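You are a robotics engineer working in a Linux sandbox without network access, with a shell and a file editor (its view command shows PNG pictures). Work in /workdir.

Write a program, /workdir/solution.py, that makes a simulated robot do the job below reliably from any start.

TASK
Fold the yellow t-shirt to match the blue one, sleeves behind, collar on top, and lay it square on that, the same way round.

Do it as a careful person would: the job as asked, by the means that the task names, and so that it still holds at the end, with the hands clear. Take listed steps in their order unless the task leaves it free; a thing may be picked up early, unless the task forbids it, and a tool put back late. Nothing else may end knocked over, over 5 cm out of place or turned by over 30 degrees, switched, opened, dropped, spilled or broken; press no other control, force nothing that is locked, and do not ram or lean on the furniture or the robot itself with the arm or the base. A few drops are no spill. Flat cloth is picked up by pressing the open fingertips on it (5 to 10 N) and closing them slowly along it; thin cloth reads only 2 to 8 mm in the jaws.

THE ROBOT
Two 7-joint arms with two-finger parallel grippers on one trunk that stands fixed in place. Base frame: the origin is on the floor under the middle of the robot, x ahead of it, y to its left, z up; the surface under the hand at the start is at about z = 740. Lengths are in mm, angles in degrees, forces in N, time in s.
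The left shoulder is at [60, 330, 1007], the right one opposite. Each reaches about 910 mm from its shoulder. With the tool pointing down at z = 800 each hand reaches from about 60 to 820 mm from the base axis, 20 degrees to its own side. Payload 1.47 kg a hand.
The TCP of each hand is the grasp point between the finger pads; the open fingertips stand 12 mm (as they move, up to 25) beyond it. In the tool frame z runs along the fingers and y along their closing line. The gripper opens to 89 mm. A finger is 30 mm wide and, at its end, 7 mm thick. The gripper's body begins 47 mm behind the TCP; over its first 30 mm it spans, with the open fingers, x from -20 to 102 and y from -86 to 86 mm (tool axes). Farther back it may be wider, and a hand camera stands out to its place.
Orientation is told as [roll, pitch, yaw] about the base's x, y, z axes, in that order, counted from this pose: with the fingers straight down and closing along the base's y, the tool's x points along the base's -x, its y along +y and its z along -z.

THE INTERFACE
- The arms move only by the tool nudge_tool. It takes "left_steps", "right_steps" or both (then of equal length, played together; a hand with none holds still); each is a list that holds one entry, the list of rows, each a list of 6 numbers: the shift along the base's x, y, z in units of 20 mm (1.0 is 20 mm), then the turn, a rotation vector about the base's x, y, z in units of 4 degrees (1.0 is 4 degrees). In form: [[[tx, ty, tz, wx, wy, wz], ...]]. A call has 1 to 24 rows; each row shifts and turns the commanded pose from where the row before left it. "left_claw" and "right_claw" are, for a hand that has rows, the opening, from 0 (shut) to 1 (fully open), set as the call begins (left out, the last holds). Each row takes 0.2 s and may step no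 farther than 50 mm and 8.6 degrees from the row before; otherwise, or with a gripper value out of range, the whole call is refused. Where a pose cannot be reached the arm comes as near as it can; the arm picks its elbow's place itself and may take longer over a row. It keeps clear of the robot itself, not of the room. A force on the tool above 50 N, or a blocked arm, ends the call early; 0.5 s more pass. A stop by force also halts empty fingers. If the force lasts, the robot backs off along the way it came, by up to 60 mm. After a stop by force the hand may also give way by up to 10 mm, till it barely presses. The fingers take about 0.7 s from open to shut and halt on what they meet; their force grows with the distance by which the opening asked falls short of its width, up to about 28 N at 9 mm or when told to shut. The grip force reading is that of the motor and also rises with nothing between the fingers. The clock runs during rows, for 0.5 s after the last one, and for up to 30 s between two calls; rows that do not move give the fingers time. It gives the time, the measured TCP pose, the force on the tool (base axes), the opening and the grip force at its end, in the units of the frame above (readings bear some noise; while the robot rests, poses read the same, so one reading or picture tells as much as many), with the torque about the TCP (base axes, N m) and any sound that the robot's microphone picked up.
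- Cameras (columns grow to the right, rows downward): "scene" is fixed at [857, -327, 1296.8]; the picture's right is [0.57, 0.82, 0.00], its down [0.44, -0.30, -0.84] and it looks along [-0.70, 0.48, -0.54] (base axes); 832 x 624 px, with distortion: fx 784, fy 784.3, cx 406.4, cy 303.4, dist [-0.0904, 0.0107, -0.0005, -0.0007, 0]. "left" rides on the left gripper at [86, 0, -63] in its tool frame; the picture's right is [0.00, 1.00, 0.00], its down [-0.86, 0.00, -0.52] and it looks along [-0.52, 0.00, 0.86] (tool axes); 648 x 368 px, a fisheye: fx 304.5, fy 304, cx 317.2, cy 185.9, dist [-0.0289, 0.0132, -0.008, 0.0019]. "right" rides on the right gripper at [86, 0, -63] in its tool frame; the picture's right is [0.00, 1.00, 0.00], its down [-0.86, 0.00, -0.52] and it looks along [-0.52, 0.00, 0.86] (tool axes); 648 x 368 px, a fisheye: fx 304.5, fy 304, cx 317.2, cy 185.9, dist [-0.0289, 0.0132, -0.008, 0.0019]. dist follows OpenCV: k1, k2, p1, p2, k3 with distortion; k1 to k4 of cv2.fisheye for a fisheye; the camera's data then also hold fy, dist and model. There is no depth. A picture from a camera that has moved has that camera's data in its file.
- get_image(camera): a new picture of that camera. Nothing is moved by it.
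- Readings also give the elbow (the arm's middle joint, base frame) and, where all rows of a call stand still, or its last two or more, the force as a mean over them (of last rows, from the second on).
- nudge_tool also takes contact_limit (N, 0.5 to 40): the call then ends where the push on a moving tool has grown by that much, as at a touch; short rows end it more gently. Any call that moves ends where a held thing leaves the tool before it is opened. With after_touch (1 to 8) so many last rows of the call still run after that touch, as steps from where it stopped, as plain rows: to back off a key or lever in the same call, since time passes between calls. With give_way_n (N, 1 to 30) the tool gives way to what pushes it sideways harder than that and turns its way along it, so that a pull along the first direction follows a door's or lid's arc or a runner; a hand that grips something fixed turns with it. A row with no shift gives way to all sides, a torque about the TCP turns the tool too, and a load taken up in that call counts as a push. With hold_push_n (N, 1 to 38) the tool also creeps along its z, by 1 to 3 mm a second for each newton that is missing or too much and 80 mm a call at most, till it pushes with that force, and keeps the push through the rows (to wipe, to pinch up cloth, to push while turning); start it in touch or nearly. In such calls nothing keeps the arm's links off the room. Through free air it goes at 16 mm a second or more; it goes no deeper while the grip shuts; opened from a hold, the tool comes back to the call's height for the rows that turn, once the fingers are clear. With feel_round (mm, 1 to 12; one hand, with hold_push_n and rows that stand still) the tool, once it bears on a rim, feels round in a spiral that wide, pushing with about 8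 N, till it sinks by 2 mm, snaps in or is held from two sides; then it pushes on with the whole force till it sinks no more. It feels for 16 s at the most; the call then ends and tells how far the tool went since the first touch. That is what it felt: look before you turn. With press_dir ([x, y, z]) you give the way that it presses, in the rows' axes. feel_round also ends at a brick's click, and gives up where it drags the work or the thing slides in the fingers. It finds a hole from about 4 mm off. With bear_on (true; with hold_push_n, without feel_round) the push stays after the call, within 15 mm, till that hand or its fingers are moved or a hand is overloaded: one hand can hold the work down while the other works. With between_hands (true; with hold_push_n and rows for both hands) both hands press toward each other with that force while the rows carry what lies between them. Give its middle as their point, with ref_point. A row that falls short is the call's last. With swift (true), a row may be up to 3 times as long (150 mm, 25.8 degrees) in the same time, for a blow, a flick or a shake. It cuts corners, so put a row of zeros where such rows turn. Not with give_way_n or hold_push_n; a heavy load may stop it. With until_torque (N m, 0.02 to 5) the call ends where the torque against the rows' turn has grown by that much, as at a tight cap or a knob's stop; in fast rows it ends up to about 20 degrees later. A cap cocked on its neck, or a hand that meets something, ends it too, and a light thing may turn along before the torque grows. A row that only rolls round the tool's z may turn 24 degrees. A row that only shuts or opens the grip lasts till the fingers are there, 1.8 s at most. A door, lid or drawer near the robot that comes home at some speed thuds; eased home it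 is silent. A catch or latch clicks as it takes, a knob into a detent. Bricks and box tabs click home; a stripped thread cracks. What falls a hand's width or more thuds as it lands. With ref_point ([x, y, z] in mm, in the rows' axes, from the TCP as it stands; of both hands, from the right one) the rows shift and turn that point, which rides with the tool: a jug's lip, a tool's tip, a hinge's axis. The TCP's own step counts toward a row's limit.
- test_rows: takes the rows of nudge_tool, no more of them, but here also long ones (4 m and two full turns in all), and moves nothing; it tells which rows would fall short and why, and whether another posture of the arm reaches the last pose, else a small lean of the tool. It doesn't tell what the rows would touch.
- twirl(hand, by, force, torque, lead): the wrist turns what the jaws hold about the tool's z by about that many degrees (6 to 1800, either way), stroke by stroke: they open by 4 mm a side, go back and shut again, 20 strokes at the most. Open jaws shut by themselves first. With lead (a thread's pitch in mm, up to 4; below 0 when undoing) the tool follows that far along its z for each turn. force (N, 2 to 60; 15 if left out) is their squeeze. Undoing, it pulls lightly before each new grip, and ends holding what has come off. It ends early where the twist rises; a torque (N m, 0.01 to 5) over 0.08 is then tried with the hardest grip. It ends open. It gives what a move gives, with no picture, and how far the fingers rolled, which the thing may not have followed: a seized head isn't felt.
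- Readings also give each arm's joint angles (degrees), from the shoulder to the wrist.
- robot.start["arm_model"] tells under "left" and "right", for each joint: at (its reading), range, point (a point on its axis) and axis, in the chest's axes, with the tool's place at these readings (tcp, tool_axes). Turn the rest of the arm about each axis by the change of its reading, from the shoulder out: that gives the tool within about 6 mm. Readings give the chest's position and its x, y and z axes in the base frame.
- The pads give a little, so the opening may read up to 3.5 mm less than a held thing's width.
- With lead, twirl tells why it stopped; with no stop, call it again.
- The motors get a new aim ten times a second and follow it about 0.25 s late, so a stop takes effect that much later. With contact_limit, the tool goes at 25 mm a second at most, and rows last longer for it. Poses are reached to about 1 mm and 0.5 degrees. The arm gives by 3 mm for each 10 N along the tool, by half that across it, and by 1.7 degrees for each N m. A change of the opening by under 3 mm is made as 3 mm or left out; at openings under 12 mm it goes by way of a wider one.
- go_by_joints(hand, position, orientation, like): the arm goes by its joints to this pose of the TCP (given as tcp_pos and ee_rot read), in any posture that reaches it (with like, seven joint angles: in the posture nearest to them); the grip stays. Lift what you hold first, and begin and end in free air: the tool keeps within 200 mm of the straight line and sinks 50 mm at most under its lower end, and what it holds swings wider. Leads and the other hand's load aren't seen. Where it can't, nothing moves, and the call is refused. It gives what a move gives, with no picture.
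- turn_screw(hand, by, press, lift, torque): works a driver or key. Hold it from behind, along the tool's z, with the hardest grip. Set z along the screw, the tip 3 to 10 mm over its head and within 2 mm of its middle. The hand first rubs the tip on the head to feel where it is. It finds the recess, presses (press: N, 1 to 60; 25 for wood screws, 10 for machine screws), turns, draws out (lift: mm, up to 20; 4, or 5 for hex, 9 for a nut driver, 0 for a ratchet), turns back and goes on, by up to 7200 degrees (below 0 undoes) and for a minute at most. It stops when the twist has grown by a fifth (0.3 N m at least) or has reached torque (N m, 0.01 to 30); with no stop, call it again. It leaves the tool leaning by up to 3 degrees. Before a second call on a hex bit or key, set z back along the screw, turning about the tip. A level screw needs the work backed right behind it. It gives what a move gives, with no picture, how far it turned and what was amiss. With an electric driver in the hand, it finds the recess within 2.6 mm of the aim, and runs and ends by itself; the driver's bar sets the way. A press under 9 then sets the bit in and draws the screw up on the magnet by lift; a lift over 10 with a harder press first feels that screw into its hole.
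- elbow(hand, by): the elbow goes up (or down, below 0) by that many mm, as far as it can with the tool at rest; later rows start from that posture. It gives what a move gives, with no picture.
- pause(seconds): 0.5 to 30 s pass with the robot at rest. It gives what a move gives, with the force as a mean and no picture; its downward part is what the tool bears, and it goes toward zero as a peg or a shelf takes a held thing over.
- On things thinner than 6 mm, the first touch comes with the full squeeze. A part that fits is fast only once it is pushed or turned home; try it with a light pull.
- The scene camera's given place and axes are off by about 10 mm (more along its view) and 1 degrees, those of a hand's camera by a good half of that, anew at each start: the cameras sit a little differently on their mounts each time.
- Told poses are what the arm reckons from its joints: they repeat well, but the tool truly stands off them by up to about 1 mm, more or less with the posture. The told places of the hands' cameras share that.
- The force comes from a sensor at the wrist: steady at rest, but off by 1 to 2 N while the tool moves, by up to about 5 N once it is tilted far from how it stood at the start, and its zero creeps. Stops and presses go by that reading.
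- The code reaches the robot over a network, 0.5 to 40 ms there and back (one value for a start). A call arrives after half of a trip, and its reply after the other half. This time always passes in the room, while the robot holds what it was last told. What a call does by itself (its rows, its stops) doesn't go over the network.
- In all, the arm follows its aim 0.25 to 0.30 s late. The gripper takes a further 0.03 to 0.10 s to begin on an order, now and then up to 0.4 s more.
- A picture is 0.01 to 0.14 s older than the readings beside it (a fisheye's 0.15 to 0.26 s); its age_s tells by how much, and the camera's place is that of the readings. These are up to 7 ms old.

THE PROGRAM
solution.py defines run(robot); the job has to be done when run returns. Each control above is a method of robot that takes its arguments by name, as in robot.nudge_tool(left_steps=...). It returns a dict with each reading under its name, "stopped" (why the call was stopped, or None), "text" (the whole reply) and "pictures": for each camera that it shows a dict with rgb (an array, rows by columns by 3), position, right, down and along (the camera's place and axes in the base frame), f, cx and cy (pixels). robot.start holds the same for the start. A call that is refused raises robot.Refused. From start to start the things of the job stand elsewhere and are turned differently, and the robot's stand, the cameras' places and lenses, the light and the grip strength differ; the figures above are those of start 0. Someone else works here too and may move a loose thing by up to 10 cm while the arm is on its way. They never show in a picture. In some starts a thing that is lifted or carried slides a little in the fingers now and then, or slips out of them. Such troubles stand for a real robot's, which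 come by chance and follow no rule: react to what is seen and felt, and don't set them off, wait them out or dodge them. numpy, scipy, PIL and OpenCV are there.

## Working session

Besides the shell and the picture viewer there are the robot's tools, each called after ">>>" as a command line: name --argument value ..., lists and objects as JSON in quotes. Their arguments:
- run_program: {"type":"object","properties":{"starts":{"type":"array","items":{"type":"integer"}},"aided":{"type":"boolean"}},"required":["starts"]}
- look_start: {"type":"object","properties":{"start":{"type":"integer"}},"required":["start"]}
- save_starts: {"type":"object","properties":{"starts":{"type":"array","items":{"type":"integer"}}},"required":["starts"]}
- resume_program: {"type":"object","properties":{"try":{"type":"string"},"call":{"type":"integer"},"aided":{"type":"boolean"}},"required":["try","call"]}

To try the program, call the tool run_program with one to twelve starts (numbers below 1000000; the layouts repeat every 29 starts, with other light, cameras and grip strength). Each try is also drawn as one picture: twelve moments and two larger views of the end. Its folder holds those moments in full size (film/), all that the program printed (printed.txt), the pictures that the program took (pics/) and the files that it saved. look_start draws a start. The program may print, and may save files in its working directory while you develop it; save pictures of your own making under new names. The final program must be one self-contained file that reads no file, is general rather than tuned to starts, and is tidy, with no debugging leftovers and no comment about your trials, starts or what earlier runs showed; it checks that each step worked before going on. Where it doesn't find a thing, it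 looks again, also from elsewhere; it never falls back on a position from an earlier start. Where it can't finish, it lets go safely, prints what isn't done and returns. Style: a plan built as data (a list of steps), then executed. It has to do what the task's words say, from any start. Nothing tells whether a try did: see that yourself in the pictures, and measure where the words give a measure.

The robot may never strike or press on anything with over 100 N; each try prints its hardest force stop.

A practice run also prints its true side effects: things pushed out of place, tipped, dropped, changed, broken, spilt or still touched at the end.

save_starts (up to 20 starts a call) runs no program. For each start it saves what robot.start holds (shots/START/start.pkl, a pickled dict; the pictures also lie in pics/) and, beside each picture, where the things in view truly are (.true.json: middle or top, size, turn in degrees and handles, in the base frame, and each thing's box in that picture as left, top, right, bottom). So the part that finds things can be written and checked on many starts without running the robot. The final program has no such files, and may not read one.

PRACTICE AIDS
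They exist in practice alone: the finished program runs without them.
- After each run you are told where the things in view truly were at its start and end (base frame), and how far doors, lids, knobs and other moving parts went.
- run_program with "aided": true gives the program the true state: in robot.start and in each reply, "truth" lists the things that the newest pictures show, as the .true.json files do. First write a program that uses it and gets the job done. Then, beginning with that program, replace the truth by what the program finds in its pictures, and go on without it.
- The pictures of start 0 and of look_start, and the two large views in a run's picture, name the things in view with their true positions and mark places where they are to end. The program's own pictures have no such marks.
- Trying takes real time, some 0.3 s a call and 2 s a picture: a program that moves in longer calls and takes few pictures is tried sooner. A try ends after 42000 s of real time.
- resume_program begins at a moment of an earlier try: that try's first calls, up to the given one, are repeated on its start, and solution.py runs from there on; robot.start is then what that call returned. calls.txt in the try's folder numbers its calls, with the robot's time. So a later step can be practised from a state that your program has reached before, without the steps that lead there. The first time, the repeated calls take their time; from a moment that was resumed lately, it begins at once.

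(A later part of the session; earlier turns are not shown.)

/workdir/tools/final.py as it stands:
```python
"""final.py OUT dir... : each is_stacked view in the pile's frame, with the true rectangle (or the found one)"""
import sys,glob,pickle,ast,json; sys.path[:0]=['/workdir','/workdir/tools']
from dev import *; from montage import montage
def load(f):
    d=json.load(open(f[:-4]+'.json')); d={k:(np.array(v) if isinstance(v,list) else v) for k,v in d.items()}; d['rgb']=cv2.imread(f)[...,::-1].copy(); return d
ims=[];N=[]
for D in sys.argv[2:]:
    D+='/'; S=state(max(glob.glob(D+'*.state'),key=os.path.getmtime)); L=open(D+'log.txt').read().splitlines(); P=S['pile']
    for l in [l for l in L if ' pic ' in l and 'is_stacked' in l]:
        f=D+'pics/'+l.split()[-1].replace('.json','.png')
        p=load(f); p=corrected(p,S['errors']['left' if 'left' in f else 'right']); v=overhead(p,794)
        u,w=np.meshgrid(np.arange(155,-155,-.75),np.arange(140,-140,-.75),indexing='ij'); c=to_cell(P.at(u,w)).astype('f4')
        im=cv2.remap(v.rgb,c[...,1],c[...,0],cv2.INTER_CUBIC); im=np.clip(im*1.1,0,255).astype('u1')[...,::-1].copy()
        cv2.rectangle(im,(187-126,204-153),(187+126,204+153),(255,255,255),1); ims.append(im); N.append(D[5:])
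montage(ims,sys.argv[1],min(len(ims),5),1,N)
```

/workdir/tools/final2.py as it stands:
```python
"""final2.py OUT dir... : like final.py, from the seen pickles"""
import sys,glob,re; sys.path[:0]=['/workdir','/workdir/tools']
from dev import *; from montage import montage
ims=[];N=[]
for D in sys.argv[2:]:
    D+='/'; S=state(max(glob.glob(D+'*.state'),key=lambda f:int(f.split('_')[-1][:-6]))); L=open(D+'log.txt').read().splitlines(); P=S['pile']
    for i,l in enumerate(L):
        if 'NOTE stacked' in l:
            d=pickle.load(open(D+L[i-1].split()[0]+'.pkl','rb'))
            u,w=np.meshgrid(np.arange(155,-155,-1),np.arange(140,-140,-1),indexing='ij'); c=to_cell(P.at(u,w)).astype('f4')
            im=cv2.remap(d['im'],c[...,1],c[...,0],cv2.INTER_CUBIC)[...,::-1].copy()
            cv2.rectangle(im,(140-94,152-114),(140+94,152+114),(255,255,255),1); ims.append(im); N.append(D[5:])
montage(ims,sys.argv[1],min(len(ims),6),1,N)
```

>>> run_program --starts '[178,191,176,207,220,205,174,177,192,198,180,202]' --aided true

```text
start 178: the program ran to its end; ended at 941 s after 439 calls; force stops 0; side effects: none; picture: runs/046_start178/film.png
truly, at the start (base frame, mm): yellow t-shirt middle [552.0, 237.0, 766.0], its own corners (two of the hem, then the upper outer ends) [[569.0, 228.0, 741.0], [543.0, 290.0, 741.0], [526.0, 328.0, 745.0], [608.0, 156.0, 741.0]], the middle of its top edge [566.0, 351.0, 741.0], 24% lying open; folded blue t-shirt middle [570.0, 16.0, 771.0], turned -118.0 degrees; folded green t-shirt middle [579.0, 19.0, 750.0], turned -121.0 degrees
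truly, at the end (base frame, mm): yellow t-shirt middle [566.0, 16.0, 797.0], its own corners (two of the hem, then the upper outer ends) [[671.0, 42.0, 789.0], [602.0, -70.0, 795.0], [628.0, 3.0, 794.0], [596.0, 26.0, 790.0]], the middle of its top edge [669.0, -30.0, 783.0], 29% lying open; folded blue t-shirt middle [571.0, 16.0, 771.0], turned -118.0 degrees; folded green t-shirt middle [579.0, 19.0, 750.0], turned -121.0 degrees
0 -> 0; 0 -> 0; 0 -> 1; 1 -> 2; 2 -> 3; 3 -> 4; 4 -> 0; 0 -> 0; 0 -> 0; 0 -> 0; 0 -> 1; 1 -> 2; 2 -> 3; 3 -> 4; 4 -> 5;

start 191: the program ran to its end; ended at 1003 s after 460 calls; force stops 0; side effects: none; picture: runs/046_start191/film.png
truly, at the start (base frame, mm): yellow t-shirt middle [377.0, 361.0, 766.0], its own corners (two of the hem, then the upper outer ends) [[394.0, 352.0, 741.0], [368.0, 414.0, 741.0], [351.0, 452.0, 745.0], [432.0, 279.0, 741.0]], the middle of its top edge [392.0, 475.0, 741.0], 24% lying open; folded blue t-shirt middle [461.0, 20.0, 771.0], turned -73.0 degrees; folded green t-shirt middle [470.0, 31.0, 750.0], turned -75.0 degrees
truly, at the end (base frame, mm): yellow t-shirt middle [450.0, 18.0, 795.0], its own corners (two of the hem, then the upper outer ends) [[485.0, 90.0, 797.0], [535.0, 20.0, 788.0], [502.0, 16.0, 790.0], [473.0, 95.0, 796.0]], the middle of its top edge [562.0, 57.0, 783.0], 30% lying open; folded blue t-shirt middle [462.0, 20.0, 771.0], turned -70.0 degrees; folded green t-shirt middle [470.0, 29.0, 750.0], turned -73.0 degrees
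0 -> 0; 0 -> 0; 0 -> 1; 1 -> 2; 2 -> 3; 3 -> 4; 4 -> 0; 0 -> 0; 0 -> 0; 0 -> 0; 0 -> 1; 1 -> 2; 2 -> 3; 3 -> 4; 4 -> 5;

start 176: the program ran to its end; ended at 866 s after 406 calls; force stops 0; side effects: none; picture: runs/046_start176/film.png
truly, at the start (base frame, mm): yellow t-shirt middle [601.0, 139.0, 766.0], its own corners (two of the hem, then the upper outer ends) [[617.0, 128.0, 741.0], [598.0, 192.0, 741.0], [585.0, 232.0, 745.0], [647.0, 52.0, 741.0]], the middle of its top edge [629.0, 250.0, 741.0], 24% lying open; folded blue t-shirt middle [584.0, -102.0, 771.0], turned -90.0 degrees; folded green t-shirt middle [594.0, -100.0, 750.0], turned -93.0 degrees
truly, at the end (base frame, mm): yellow t-shirt middle [573.0, -100.0, 800.0], its own corners (two of the hem, then the upper outer ends) [[643.0, -50.0, 786.0], [649.0, -133.0, 789.0], [580.0, -156.0, 810.0], [623.0, -121.0, 815.0]], the middle of its top edge [681.0, -91.0, 783.0], 26% lying open; folded blue t-shirt middle [584.0, -102.0, 771.0], turned -90.0 degrees; folded green t-shirt middle [594.0, -100.0, 750.0], turned -93.0 degrees
0 -> 0; 0 -> 0; 0 -> 1; 1 -> 2; 2 -> 3; 3 -> 4; 4 -> 0; 0 -> 0; 0 -> 0; 0 -> 1; 1 -> 2; 2 -> 3; 3 -> 4; 4 -> 5;

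start 207: the program ran to its end; ended at 458 s after 213 calls; force stops 0; side effects: none; picture: runs/046_start207/film.png
truly, at the start (base frame, mm): yellow t-shirt middle [552.0, 237.0, 766.0], its own corners (two of the hem, then the upper outer ends) [[569.0, 228.0, 741.0], [543.0, 290.0, 741.0], [526.0, 328.0, 745.0], [608.0, 156.0, 741.0]], the middle of its top edge [566.0, 351.0, 741.0], 24% lying open; folded blue t-shirt middle [570.0, 16.0, 771.0], turned -118.0 degrees; folded green t-shirt middle [579.0, 19.0, 750.0], turned -121.0 degrees
truly, at the end (base frame, mm): yellow t-shirt middle [555.0, 27.0, 795.0], its own corners (two of the hem, then the upper outer ends) [[673.0, 57.0, 785.0], [618.0, -46.0, 785.0], [559.0, -18.0, 791.0], [623.0, 42.0, 791.0]], the middle of its top edge [657.0, -40.0, 783.0], 30% lying open; folded blue t-shirt middle [570.0, 16.0, 771.0], turned -118.0 degrees; folded green t-shirt middle [579.0, 19.0, 750.0], turned -121.0 degrees
0 -> 0; 0 -> 0; 0 -> 1; 1 -> 2; 2 -> 3; 3 -> 4; 4 -> 5;

start 220: the program ran to its end; ended at 443 s after 199 calls; force stops 0; side effects: none; picture: runs/046_start220/film.png
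truly, at the start (base frame, mm): yellow t-shirt middle [377.0, 361.0, 766.0], its own corners (two of the hem, then the upper outer ends) [[394.0, 352.0, 741.0], [368.0, 414.0, 741.0], [351.0, 452.0, 745.0], [432.0, 279.0, 741.0]], the middle of its top edge [392.0, 475.0, 741.0], 24% lying open; folded blue t-shirt middle [461.0, 20.0, 771.0], turned -73.0 degrees; folded green t-shirt middle [470.0, 31.0, 750.0], turned -75.0 degrees
truly, at the end (base frame, mm): yellow t-shirt middle [435.0, 11.0, 799.0], its own corners (two of the hem, then the upper outer ends) [[506.0, 98.0, 786.0], [515.0, 3.0, 786.0], [467.0, -47.0, 797.0], [477.0, 14.0, 802.0]], the middle of its top edge [551.0, 41.0, 783.0], 26% lying open; folded blue t-shirt middle [461.0, 20.0, 771.0], turned -73.0 degrees; folded green t-shirt middle [470.0, 31.0, 750.0], turned -75.0 degrees
0 -> 0; 0 -> 0; 0 -> 1; 1 -> 2; 2 -> 3; 3 -> 4; 4 -> 5;

start 205: the program ran to its end; ended at 737 s after 341 calls; force stops 0; side effects: none; picture: runs/046_start205/film.png
truly, at the start (base frame, mm): yellow t-shirt middle [601.0, 139.0, 766.0], its own corners (two of the hem, then the upper outer ends) [[617.0, 128.0, 741.0], [598.0, 192.0, 741.0], [585.0, 232.0, 745.0], [647.0, 51.0, 741.0]], the middle of its top edge [629.0, 250.0, 741.0], 24% lying open; folded blue t-shirt middle [584.0, -103.0, 771.0], turned -90.0 degrees; folded green t-shirt middle [594.0, -100.0, 750.0], turned -93.0 degrees
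truly, at the end (base frame, mm): yellow t-shirt middle [577.0, -123.0, 798.0], its own corners (two of the hem, then the upper outer ends) [[643.0, -95.0, 794.0], [627.0, -174.0, 783.0], [640.0, -135.0, 806.0], [608.0, -97.0, 797.0]], the middle of its top edge [692.0, -163.0, 781.0], 28% lying open; folded blue t-shirt middle [582.0, -119.0, 771.0], turned -102.0 degrees; folded green t-shirt middle [594.0, -113.0, 750.0], turned -98.0 degrees
0 -> 0; 0 -> 0; spread the shirt face down: the left hand has no hold of the cloth
0 -> 0; spread the shirt face down: the left hand has no hold of the cloth
0 -> 0; 0 -> 0; 0 -> 0; 0 -> 0; 0 -> 1; 1 -> 2; 2 -> 3; 3 -> 4; 4 -> 5;

start 174: the program ran to its end; ended at 426 s after 192 calls; force stops 0; side effects: none; picture: runs/046_start174/film.png
truly, at the start (base frame, mm): yellow t-shirt middle [525.0, 89.0, 766.0], its own corners (two of the hem, then the upper outer ends) [[541.0, 79.0, 741.0], [518.0, 142.0, 741.0], [503.0, 181.0, 745.0], [577.0, 5.0, 741.0]], the middle of its top edge [545.0, 202.0, 741.0], 24% lying open; folded blue t-shirt middle [552.0, -238.0, 771.0], turned -116.0 degrees; folded green t-shirt middle [561.0, -234.0, 750.0], turned -119.0 degrees
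truly, at the end (base frame, mm): yellow t-shirt middle [549.0, -233.0, 797.0], its own corners (two of the hem, then the upper outer ends) [[629.0, -238.0, 785.0], [582.0, -302.0, 783.0], [610.0, -272.0, 803.0], [607.0, -212.0, 796.0]], the middle of its top edge [651.0, -289.0, 783.0], 29% lying open; folded blue t-shirt middle [552.0, -238.0, 771.0], turned -116.0 degrees; folded green t-shirt middle [561.0, -234.0, 750.0], turned -119.0 degrees
0 -> 0; 0 -> 0; 0 -> 1; 1 -> 2; 2 -> 3; 3 -> 4; 4 -> 5;

start 177: the program ran to its end; ended at 421 s after 197 calls; force stops 0; side effects: none; picture: runs/046_start177/film.png
truly, at the start (base frame, mm): yellow t-shirt middle [586.0, -35.0, 766.0], its own corners (two of the hem, then the upper outer ends) [[604.0, -40.0, 741.0], [564.0, 14.0, 741.0], [539.0, 47.0, 745.0], [659.0, -101.0, 741.0]], the middle of its top edge [573.0, 79.0, 741.0], 24% lying open; folded blue t-shirt middle [533.0, -388.0, 771.0], turned -100.0 degrees; folded green t-shirt middle [543.0, -390.0, 750.0], turned -103.0 degrees
truly, at the end (base frame, mm): yellow t-shirt middle [525.0, -383.0, 797.0], its own corners (two of the hem, then the upper outer ends) [[593.0, -327.0, 790.0], [581.0, -441.0, 787.0], [581.0, -387.0, 785.0], [567.0, -338.0, 792.0]], the middle of its top edge [647.0, -413.0, 781.0], 30% lying open; folded blue t-shirt middle [533.0, -388.0, 771.0], turned -100.0 degrees; folded green t-shirt middle [543.0, -390.0, 750.0], turned -103.0 degrees
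0 -> 0; 0 -> 0; 0 -> 1; 1 -> 2; 2 -> 3; 3 -> 4; 4 -> 5;

start 192: the program ran to its end; ended at 807 s after 376 calls; force stops 0; side effects: none; picture: runs/046_start192/film.png
truly, at the start (base frame, mm): yellow t-shirt middle [478.0, -27.0, 766.0], its own corners (two of the hem, then the upper outer ends) [[497.0, -29.0, 741.0], [450.0, 19.0, 741.0], [420.0, 48.0, 745.0], [560.0, -82.0, 741.0]], the middle of its top edge [449.0, 85.0, 741.0], 24% lying open; folded blue t-shirt middle [619.0, -328.0, 771.0], turned -116.0 degrees; folded green t-shirt middle [628.0, -324.0, 750.0], turned -118.0 degrees
truly, at the end (base frame, mm): yellow t-shirt middle [605.0, -324.0, 799.0], its own corners (two of the hem, then the upper outer ends) [[675.0, -344.0, 783.0], [623.0, -397.0, 783.0], [646.0, -333.0, 796.0], [649.0, -366.0, 804.0]], the middle of its top edge [718.0, -378.0, 783.0], 30% lying open; folded blue t-shirt middle [619.0, -329.0, 771.0], turned -116.0 degrees; folded green t-shirt middle [628.0, -324.0, 750.0], turned -118.0 degrees
0 -> 0; 0 -> 0; 0 -> 1; 1 -> 2; 2 -> 3; 3 -> 4; 4 -> 0; 0 -> 0; 0 -> 0; 0 -> 1; 1 -> 2; 2 -> 3; 3 -> 4; 4 -> 5;

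start 198: the program ran to its end; ended at 410 s after 196 calls; force stops 0; side effects: none; picture: runs/046_start198/film.png
truly, at the start (base frame, mm): yellow t-shirt middle [489.0, -7.0, 766.0], its own corners (two of the hem, then the upper outer ends) [[507.0, -12.0, 741.0], [470.0, 43.0, 741.0], [446.0, 78.0, 745.0], [559.0, -76.0, 741.0]], the middle of its top edge [482.0, 108.0, 741.0], 24% lying open
truly, at the end (base frame, mm): yellow t-shirt middle [531.0, -419.0, 798.0], its own corners (two of the hem, then the upper outer ends) [[609.0, -393.0, 784.0], [585.0, -468.0, 784.0], [550.0, -461.0, 798.0], [550.0, -388.0, 807.0]], the middle of its top edge [652.0, -441.0, 783.0], 27% lying open; folded blue t-shirt middle [546.0, -421.0, 771.0], turned -100.0 degrees; folded green t-shirt middle [556.0, -424.0, 750.0], turned -102.0 degrees
0 -> 0; 0 -> 0; 0 -> 1; 1 -> 2; 2 -> 3; 3 -> 4; 4 -> 5;

start 180: the program ran to its end; ended at 1131 s after 508 calls; force stops 0; side effects: none; picture: runs/046_start180/film.png
truly, at the start (base frame, mm): yellow t-shirt middle [609.0, 119.0, 766.0], its own corners (two of the hem, then the upper outer ends) [[628.0, 121.0, 741.0], [574.0, 159.0, 741.0], [539.0, 183.0, 745.0], [699.0, 79.0, 741.0]], the middle of its top edge [562.0, 224.0, 741.0], 24% lying open; folded blue t-shirt middle [638.0, -191.0, 771.0], turned -62.0 degrees; folded green t-shirt middle [644.0, -187.0, 750.0], turned -65.0 degrees
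truly, at the end (base frame, mm): yellow t-shirt middle [613.0, -200.0, 798.0], its own corners (two of the hem, then the upper outer ends) [[638.0, -126.0, 783.0], [689.0, -206.0, 784.0], [655.0, -164.0, 786.0], [629.0, -185.0, 803.0]], the middle of its top edge [721.0, -130.0, 783.0], 28% lying open; folded blue t-shirt middle [638.0, -191.0, 771.0], turned -62.0 degrees; folded green t-shirt middle [644.0, -187.0, 750.0], turned -65.0 degrees
0 -> 0; 0 -> 0; 0 -> 1; 1 -> 2; 2 -> 3; 3 -> 4; lay the shirt on the pile: the left hand has no hold of the cloth
4 -> 0; 0 -> 0; 0 -> 0; 0 -> 0; 0 -> 0; 0 -> 0; 0 -> 0; 0 -> 0; 0 -> 0; 0 -> 1; 1 -> 2; 2 -> 3; 3 -> 4; 4 -> 5;

start 202: the program ran to its end; ended at 869 s after 407 calls; force stops 0; side effects: none; picture: runs/046_start202/film.png
truly, at the start (base frame, mm): yellow t-shirt middle [406.0, 37.0, 766.0], its own corners (two of the hem, then the upper outer ends) [[421.0, 25.0, 741.0], [406.0, 90.0, 741.0], [395.0, 131.0, 745.0], [448.0, -53.0, 741.0]], the middle of its top edge [439.0, 147.0, 741.0], 24% lying open; folded blue t-shirt middle [528.0, -285.0, 771.0], turned -122.0 degrees; folded green t-shirt middle [536.0, -283.0, 750.0], turned -124.0 degrees
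truly, at the end (base frame, mm): yellow t-shirt middle [525.0, -281.0, 797.0], its own corners (two of the hem, then the upper outer ends) [[612.0, -266.0, 787.0], [552.0, -370.0, 785.0], [572.0, -294.0, 793.0], [585.0, -267.0, 796.0]], the middle of its top edge [621.0, -348.0, 782.0], 29% lying open; folded blue t-shirt middle [528.0, -285.0, 771.0], turned -121.0 degrees; folded green t-shirt middle [537.0, -283.0, 750.0], turned -124.0 degrees
0 -> 0; 0 -> 0; 0 -> 1; 1 -> 2; 2 -> 3; 3 -> 4; 4 -> 0; 0 -> 0; 0 -> 0; 0 -> 0; 0 -> 1; 1 -> 2; 2 -> 3; 3 -> 4; 4 -> 5;
```

```bash
cd /workdir; cp main.py exp/main_046.py; for d in runs/046_*; do echo $d; grep -h "NOTE stacked\|NOTE drawn" $d/log.txt; done; python3 tools/final2.py /tmp/f.png runs/046_*
```

```text
runs/046_start174
   NOTE stacked edges=[[4, 2], [-6, 3]] size=[-2, 5] jutting=3 taper=20 turn=-4 collar=0 bare=0
runs/046_start176
   NOTE drawn before=116 drawn=35
   NOTE stacked edges=[[9, 11], [-10, 16]] size=[-1, 27] jutting=6 taper=36 turn=-1 collar=-20 bare=0
   NOTE drawn before=115 drawn=50
   NOTE stacked edges=[[-4, 10], [-6, -8]] size=[-9, 2] jutting=3 taper=17 turn=4 collar=6 bare=0
runs/046_start177
   NOTE stacked edges=[[7, 2], [0, -2]] size=[7, 0] jutting=7 taper=14 turn=1 collar=-6 bare=0
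runs/046_start178
   NOTE drawn before=113 drawn=23
   NOTE drawn before=108 drawn=22
   NOTE stacked edges=[[8, 8], [-9, 0]] size=[-1, 9] jutting=11 taper=19 turn=2 collar=28 bare=0
   NOTE drawn before=132 drawn=20
   NOTE drawn before=120 drawn=19
   NOTE stacked edges=[[-3, 1], [-7, 5]] size=[-10, 6] jutting=3 taper=21 turn=-1 collar=12 bare=0
runs/046_start180
   NOTE stacked edges=[[1, 13], [7, -3]] size=[8, 9] jutting=13 taper=19 turn=5 collar=0 bare=0
runs/046_start191
   NOTE drawn before=130 drawn=17
   NOTE drawn before=111 drawn=20
   NOTE stacked edges=[[5, 26], [11, 2]] size=[16, 29] jutting=16 taper=29 turn=3 collar=16 bare=0
   NOTE drawn before=96 drawn=22
   NOTE drawn before=117 drawn=31
   NOTE stacked edges=[[0, 8], [-1, 14]] size=[0, 22] jutting=10 taper=18 turn=-2 collar=-6 bare=0
runs/046_start192
   NOTE stacked edges=[[-34, -3], [20, -13]] size=[-14, -16] jutting=1 taper=22 turn=2 collar=20 bare=37
   NOTE stacked edges=[[7, 8], [-2, 5]] size=[5, 14] jutting=5 taper=10 turn=2 collar=2 bare=0
runs/046_start198
   NOTE stacked edges=[[-2, -2], [-2, -4]] size=[-4, -7] jutting=6 taper=12 turn=-1 collar=-4 bare=0
runs/046_start202
   NOTE stacked edges=[[1, 17], [-8, 8]] size=[-7, 25] jutting=15 taper=31 turn=-1 collar=-18 bare=0
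   NOTE stacked edges=[[2, 2], [-6, 2]] size=[-5, 4] jutting=2 taper=17 turn=-1 collar=-4 bare=0
runs/046_start205
   NOTE drawn before=129 drawn=22
   NOTE stacked edges=[[9, -2], [-9, 5]] size=[0, 3] jutting=6 taper=13 turn=-3 collar=-18 bare=0
runs/046_start207
   NOTE drawn before=129 drawn=10
   NOTE drawn before=120 drawn=16
   NOTE stacked edges=[[-1, 10], [4, 2]] size=[3, 12] jutting=13 taper=20 turn=1 collar=-16 bare=0
runs/046_start220
   NOTE drawn before=124 drawn=49
   NOTE stacked edges=[[-10, 1], [8, -1]] size=[-3, 0] jutting=5 taper=24 turn=-3 collar=-6 bare=0
```

View /tmp/f.png

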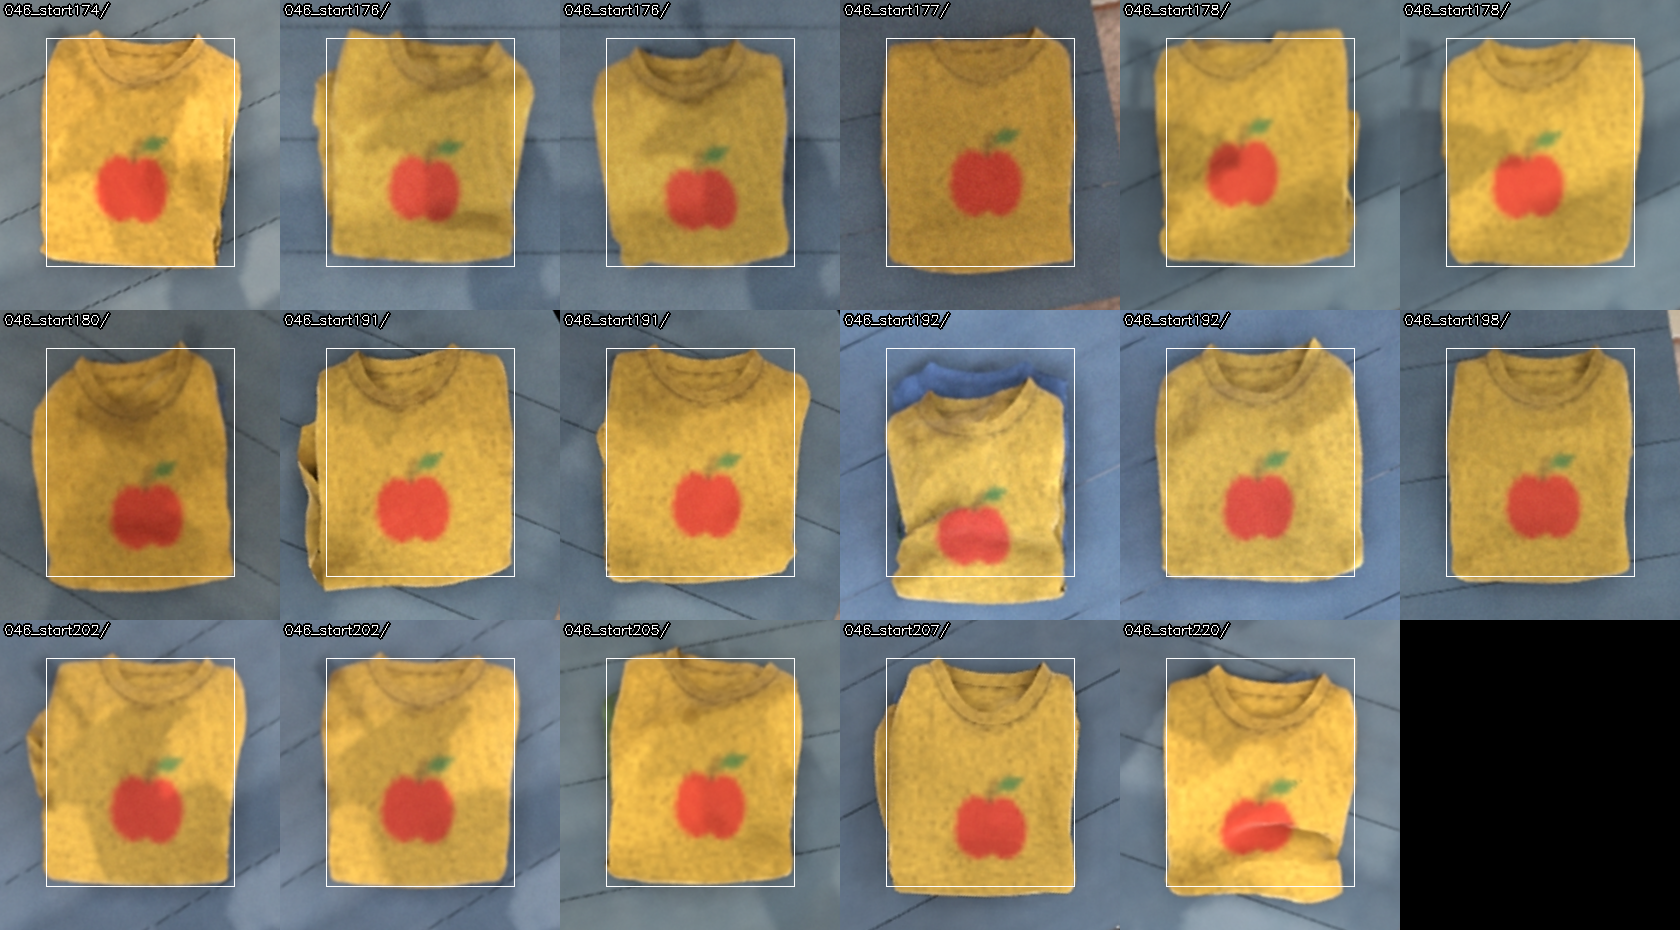

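```bash
cd /workdir && cat tools/story.py; python3 tools/story.py /tmp/a.png 5 0.55 runs/046_start205; grep -v "TRUE\|go_home\|photograph" runs/046_start205/log.txt | sed 's/ J[-0-9,]*//g' | cut -c1-190 | sed -n 1,95p
```

```text
"""story.py OUT cols scale dir[:first_stage_line[:last]]... : the view after every attempt, labelled with the action"""
import sys,re; sys.path[:0]=['/workdir','/workdir/tools']
from seen import *
ims=[];N=[];cols=int(sys.argv[2])
for a in sys.argv[4:]:
    a=a.split(':'); items=[]; stacked=False; act='start'; last=None; grips=[]
    for l in open(a[0]+'/log.txt'):
        m=re.search(r'\] (\w+)/(\w+)',l)
        if m and m[1] in('fold_side','fold_hem','stack') and m[2]!='survey': act=m[1]
        elif m and m[1]=='spread' and m[2] not in('find_pile',): act=m[2]
        if 'press_and_close' in l: g=[np.array(x.split()[:2],float) for x in l.split('|')[1:3] if int(x.split()[2])<830]; grips=g
        m=re.match(r'\s+seen(\d+)',l)
        if m and not stacked: last=m[1]
        stacked='is_stacked' in l or ('TRUE' in l and stacked) if l.strip() else False
        if l.startswith('STAGE') or l.startswith('table'):
            if items: items[-1][2]=grips; items[-1][1]+=' >'+act
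            items.append([last,l.split()[-1] if l.startswith('STAGE') else '',[]]); grips=[]
    items=items[int(a[1]) if len(a)>1 else 0:int(a[2]) if len(a)>2 else None]
    for k,lab,g in items:
        f=f'{a[0]}/seen{k}.pkl'; im,l=draw(f,290); o=pickle.load(open(f,'rb'))['outline']; c=(o.min(0)+o.max(0))/2
        for q in g: cv2.drawMarker(im,tuple(int(v) for v in (im.shape[0]/2-(q-c)/CELL)[::-1]),(255,0,255),cv2.MARKER_CROSS,16,2)
        ims.append(im); N.append(l[4:l.index(' A')]+l[l.index(' @'):]+' '+lab)
    while len(ims)%cols: ims.append(ims[0]*0); N.append('')
montage(ims,sys.argv[1],cols,float(sys.argv[3]),N)
#1 [   1   1.1] __init__/__init__/__init__ | 463 443 975 180 0 0 F0 w88.8 | 462 -20 1038 180 0 0 F0 w88.8 
   seen01 area 336 up False hem 0 fit 98.6 [728. -22.] 133
   seen02 area 334 up False hem 0 fit 98.9 [710. -29.] 128
table 350.5 986.5 632.0 pile [ 581. -103.] 0 [217.04107985 176.21261394] work Frame(origin=array([360.5, 240. ]), angle=-10)
#37 [ 136  76.6] spread/fling/take/hover/move | 601 254 862 -75 2 -8 F0 w40.4 | 659 39 862 104 -1 7 F0 w40.0 
#38 [ 137  77.6] spread/fling/take/pinch/move | 601 256 793 -75 2 -9 F1 w40.4 | 658 39 791 105 -1 3 F1 w40.0 
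#39 [ 164  79.8] spread/fling/take/pinch/move | 600 255 751 -75 2 -9 F0 w40.4 | 659 38 750 105 -1 4 F0 w40.0 
#40 [ 189  81.0] spread/fling/take/pinch/press_and_close | 599 255 743 -75 2 -9 F1 w40.4 | 659 38 743 105 -1 4 F3 w40.0 
#41 [ 229  82.7] spread/fling/take/pinch/press_and_close | 600 255 742 -75 2 -9 F10 w39.3 | 659 38 742 105 -1 4 F6 w40.4 
#42 [ 296  84.8] spread/fling/take/pinch/press_and_close | 600 254 743 -75 2 -9 F8 w4.4 | 660 39 743 105 -1 4 F7 w4.0 
#43 [ 386  88.8] spread/fling/hang/move | 718 342 1218 -106 27 9 F-0 w4.4 | 679 120 1215 72 44 15 F0 w3.6 
#44 [ 427  90.9] spread/fling/hang/move | 723 367 1217 -105 28 9 F0 w4.4 | 674 95 1216 75 40 16 F-0 w3.6 stopped in row 4 (left hand): the force on the tool changed 
#45 [ 485  94.1] spread/fling/move | 752 361 803 -96 2 -28 F0 w4.4 | 706 94 800 80 5 29 F-0 w3.6 
#46 [ 518  96.0] spread/fling/move | 801 349 758 -96 9 -14 F1 w4.4 | 754 84 761 76 16 21 F0 w3.6 
#47 [ 541  97.9] spread/fling/release | 801 349 758 -96 9 -14 F1 w35.2 | 754 83 759 76 16 21 F0 w35.6 
#48 [ 554  99.8] spread/fling/release/move | 796 358 901 -95 12 -14 F1 w35.2 | 744 71 901 76 16 21 F0 w35.6 
   seen03 area 1075 up False hem 2 fit 21.5 [831. 280.] -173
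   seen04 area 1068 up False hem 2 fit 21.9 [831. 282.] -173
   NOTE spread frame=[831.0, 282.0]@-173.0 collar=22 side=20 sleeves=[203, 164] end=[374, 381, 374]
STAGE 0 -> 0
== saved s0_0 after call 62
#67 [ 591 143.3] spread/turn_hem/take_hem/take/hover/move | 459 378 860 52 0 0 F0 w36.0 | 495 103 860 -38 0 0 F0 w35.2 
#68 [ 592 144.4] spread/turn_hem/take_hem/take/pinch/move | 459 378 790 53 0 0 F0 w36.0 | 495 103 790 -38 0 0 F0 w35.2 
#69 [ 600 146.6] spread/turn_hem/take_hem/take/pinch/move | 458 378 750 52 0 0 F1 w36.0 | 494 105 750 -37 0 0 F-0 w35.2 
#70 [ 611 147.8] spread/turn_hem/take_hem/take/pinch/press_and_close | 459 378 743 52 0 0 F2 w36.0 | 495 105 742 -37 0 0 F2 w35.2 
#71 [ 624 148.9] spread/turn_hem/take_hem/take/pinch/press_and_close | 460 377 742 52 0 0 F6 w36.4 | 496 106 741 -37 0 0 F6 w35.6 
#72 [ 702 154.7] spread/turn_hem/take_hem/take/pinch/press_and_close | 461 377 742 52 0 0 F8 w4.0 | 496 107 742 -37 1 0 F7 w3.2 
#73 [ 743 157.9] spread/turn_hem/hang/move | 452 397 1167 84 0 0 F0 w4.0 | 628 185 1165 -7 29 25 F-0 w2.9 
#74 [ 758 159.4] spread/turn_hem/hang/move | 444 406 1168 84 0 0 F0 w4.0 | 636 177 1165 -6 30 25 F0 w2.9 stopped in row 3 (right hand): the force on the tool changed
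#75 [ 802 163.3] spread/turn_hem/move | 395 62 755 97 0 0 F0 w4.0 | 688 61 756 45 7 4 F0 w2.9 
#76 [ 813 164.4] spread/turn_hem/release | 395 62 755 97 0 0 F0 w36.0 | 688 61 756 45 7 4 F0 w36.0 
#77 [ 822 166.2] spread/turn_hem/release/move | 395 62 901 96 0 0 F0 w36.0 | 684 58 900 45 9 5 F-0 w36.0 
   seen05 area 908 up False hem 2 fit 38.3 [442. 403.] -76
   NOTE spread frame=[442.0, 403.0]@-76.1 collar=50 side=44 sleeves=[126, 115] end=[359, 412, 388]
STAGE 0 -> 0
== saved s0_1 after call 84
#89 [ 846 195.6] spread/lay_by_hem/take_hem/take/hover/move | 618 32 904 -137 -4 -3 F1 w35.6 | 386 23 866 -53 1 -1 F0 w35.2 
#90 [ 847 196.6] spread/lay_by_hem/take_hem/take/hover/move | 622 10 900 -144 -4 -5 F1 w35.6 | 380 48 860 -54 1 -1 F0 w35.2 
#91 [ 848 197.8] spread/lay_by_hem/take_hem/take/pinch/move | 623 10 830 -144 -2 -2 F0 w35.6 | 382 49 790 -54 1 -1 F0 w35.2 
#92 [ 854 200.0] spread/lay_by_hem/take_hem/take/pinch/move | 622 10 790 -144 -1 -1 F0 w35.6 | 382 50 750 -55 0 0 F0 w35.2 
#93 [ 864 201.1] spread/lay_by_hem/take_hem/take/pinch/press_and_close | 622 10 781 -144 -1 -1 F0 w35.6 | 383 50 743 -55 0 0 F1 w34.8 
#94 [ 879 202.3] spread/lay_by_hem/take_hem/take/pinch/press_and_close | 623 10 777 -144 -1 -1 F4 w35.6 | 384 51 741 -55 1 0 F6 w35.6 
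#95 [ 904 204.1] spread/lay_by_hem/take_hem/take/pinch/press_and_close | 622 11 763 -145 -1 -1 F1 w0.0 | 385 52 742 -55 1 0 F9 w3.6 
#96 [ 925 205.6] let_go/release | 622 11 762 -145 -1 -1 F1 w44.9 | 385 52 741 -54 1 0 F1 w44.5 
#97 [ 936 207.2] let_go/release/move | 623 11 907 -144 -3 -3 F0 w44.9 | 383 49 882 -55 2 2 F0 w44.9 
   seen06 area 928 up False hem 2 fit 36.3 [512. 373.] -91
   seen07 area 923 up False hem 2 fit 36.6 [447. 402.] -78
   NOTE spread frame=[447.0, 402.0]@-77.6 collar=51 side=45 sleeves=[130, 116] end=[356, 417, 393]
STAGE 0 -> 0
== saved s0_2 after call 111
#116 [ 975 252.3] spread/lay_by_hem/take_hem/take/hover/move | 618 16 862 -145 -9 -7 F0 w35.6 | 386 63 862 -56 -1 2 F0 w35.6 
#117 [ 976 253.8] spread/lay_by_hem/take_hem/take/hover/move | 618 16 862 -145 -9 -7 F0 w35.6 | 386 62 861 -56 -1 2 F0 w35.6 
#118 [ 977 254.8] spread/lay_by_hem/take_hem/take/pinch/move | 618 16 793 -146 -8 -5 F1 w35.6 | 386 62 790 -56 0 0 F0 w35.6 
#119 [ 985 257.0] spread/lay_by_hem/take_hem/take/pinch/move | 620 13 757 -146 -6 -4 F7 w36.0 | 387 62 751 -56 2 -2 F0 w35.6 
#120 [ 998 258.2] spread/lay_by_hem/take_hem/take/pinch/press_and_close | 620 14 757 -146 -6 -5 F7 w36.0 | 386 63 743 -56 2 -1 F2 w35.6 
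#121 [1014 259.4] spread/lay_by_hem/take_hem/take/pinch/press_and_close | 620 14 757 -146 -6 -5 F7 w36.0 | 387 63 743 -56 2 -1 F8 w36.0 
#122 [1059 261.9] spread/lay_by_hem/take_hem/take/pinch/press_and_close | 619 15 743 -146 -6 -4 F7 w0.0 | 387 64 743 -56 2 -1 F8 w4.4 
#123 [1094 264.0] let_go/release | 619 15 743 -146 -6 -4 F1 w43.9 | 387 64 744 -56 2 -1 F0 w44.5 
#124 [1104 265.6] let_go/release/move | 622 19 883 -145 -5 -7 F0 w43.9 | 385 63 884 -56 2 2 F-0 w44.5 
   seen08 area 938 up False hem 2 fit 35.4 [517. 370.] -93
   NOTE spread frame=[517.0, 370.0]@-93.2 collar=54 side=58 sleeves=[172, 142] end=[341, 366, 373]
STAGE 0 -> 0
== saved s0_3 after call 131
#136 [1130 295.7] spread/lay_by_hem/take_hem/take/hover/move | 616 16 861 -146 -10 -7 F0 w36.0 | 383 66 861 -57 -2 4 F0 w35.6 
#137 [1131 296.5] spread/lay_by_hem/take_hem/take/hover/move | 616 16 862 -146 -10 -7 F0 w36.0 | 383 66 861 -57 -2 4 F0 w35.6 
#138 [1132 297.6] spread/lay_by_hem/take_hem/take/pinch/move | 615 17 793 -148 -6 -5 F0 w36.0 | 384 69 790 -57 1 0 F0 w35.6 
#139 [1139 299.8] spread/lay_by_hem/take_hem/take/pinch/move | 615 16 752 -148 -7 -5 F0 w36.0 | 385 69 751 -57 1 -1 F-0 w35.6 
#140 [1152 300.9] spread/lay_by_hem/take_hem/take/pinch/press_and_close | 616 16 744 -148 -7 -5 F3 w36.0 | 384 69 743 -57 1 -1 F3 w36.0 
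#141 [1169 302.1] spread/lay_by_hem/take_hem/take/pinch/press_and_close | 616 16 744 -148 -7 -5 F7 w36.0 | 385 69 743 -57 1 -1 F8 w36.0 
#142 [1272 307.9] spread/lay_by_hem/take_hem/take/pinch/press_and_close | 617 15 744 -148 -6 -5 F8 w2.3 | 384 70 743 -57 1 -1 F6 w4.0 
#143 [1349 313.4] spread/lay_by_hem/hang/move | 372 385 1184 -61 0 -1 F0 w2.3 | 312 152 1186 28 3 5 F-0 w4.0 
#144 [1367 315.0] spread/lay_by_hem/hang/move | 376 400 1185 -61 0 -1 F1 w2.3 | 306 137 1188 29 2 4 F-0 w4.0 stopped in row 3 (left hand): the force on the tool changed 
#145 [1415 318.9] spread/lay_by_hem/move | 788 287 751 -60 5 0 F1 w2.3 | 720 30 751 30 9 5 F0 w3.6 
#146 [1426 320.0] spread/lay_by_hem/release | 787 288 751 -60 5 0 F1 w35.2 | 720 30 750 30 9 5 F0 w35.6 
#147 [1431 321.8] spread/lay_by_hem/release/move | 784 288 896 -60 9 0 F0 w35.2 | 714 27 894 30 11 6 F0 w35.6 
   seen09 area 1274 up False hem 0 fit 9.4 [371. 214.] -10
   NOTE spread frame=[371.0, 214.0]@-10.4 collar=7 side=22 sleeves=[203, 160] end=[408, 425, 423]
STAGE 0 -> 0
== saved s0_4 after call 154
#159 [1455 348.6] spread/fling/take/hover/move | 397 247 864 -87 1 -19 F1 w40.0 | 402 67 864 92 0 19 F0 w40.0 
#160 [1456 349.7] spread/fling/take/pinch/move | 396 248 795 -88 0 -19 F1 w40.0 | 404 66 794 92 -1 19 F0 w40.0 
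#161 [1463 351.9] spread/fling/take/pinch/move | 397 247 754 -88 1 -19 F1 w40.0 | 404 67 754 92 -1 19 F-0 w40.0 
#162 [1471 353.1] spread/fling/take/pinch/press_and_close | 397 247 748 -88 1 -19 F1 w40.0 | 404 67 747 92 -1 19 F3 w39.6 
#163 [1480 354.2] spread/fling/take/pinch/press_and_close | 398 247 746 -88 1 -19 F4 w40.0 | 405 68 746 92 0 19 F6 w40.4 
#164 [1511 356.6] spread/fling/take/pinch/press_and_close | 400 247 746 -88 1 -19 F7 w3.6 | 406 68 748 92 0 19 F6 w4.0 
#165 [1574 361.0] spread/fling/hang/move | 500 371 1216 -104 -4 -13 F0 w3.6 | 454 196 1216 74 13 24 F0 w3.6 
#166 [1595 362.8] spread/fling/hang/move | 506 388 1218 -104 -3 -11 F0 w3.6 | 450 177 1216 74 12 22 F-0 w3.6 stopped in row 4 (right hand): the force on the tool changed
#167 [1630 365.3] spread/fling/move | 478 395 799 -105 -7 -28 F1 w3.6 | 423 189 799 75 8 28 F0 w3.6 
#168 [1643 366.3] spread/fling/move | 431 408 761 -105 -4 -15 F0 w3.6 | 378 201 761 75 4 15 F0 w3.6 
#169 [1656 367.4] spread/fling/release | 431 408 761 -105 -4 -15 F1 w35.6 | 376 201 760 75 4 15 F0 w35.6 
#170 [1665 369.2] spread/fling/release/move | 433 417 904 -105 -4 -15 F0 w35.6 | 373 192 905 75 4 15 F0 w35.6 
   seen10 area 1070 up False hem 0 fit 22.3 [385. 368.] -26
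   seen11 area 1064 up False hem 0 fit 22.5 [385. 372.] -27
   NOTE spread frame=[385.0, 372.0]@-26.6 collar=9 side=46 sleeves=[153, 174] end=[417, 389, 350]
STAGE 0 -> 0
```

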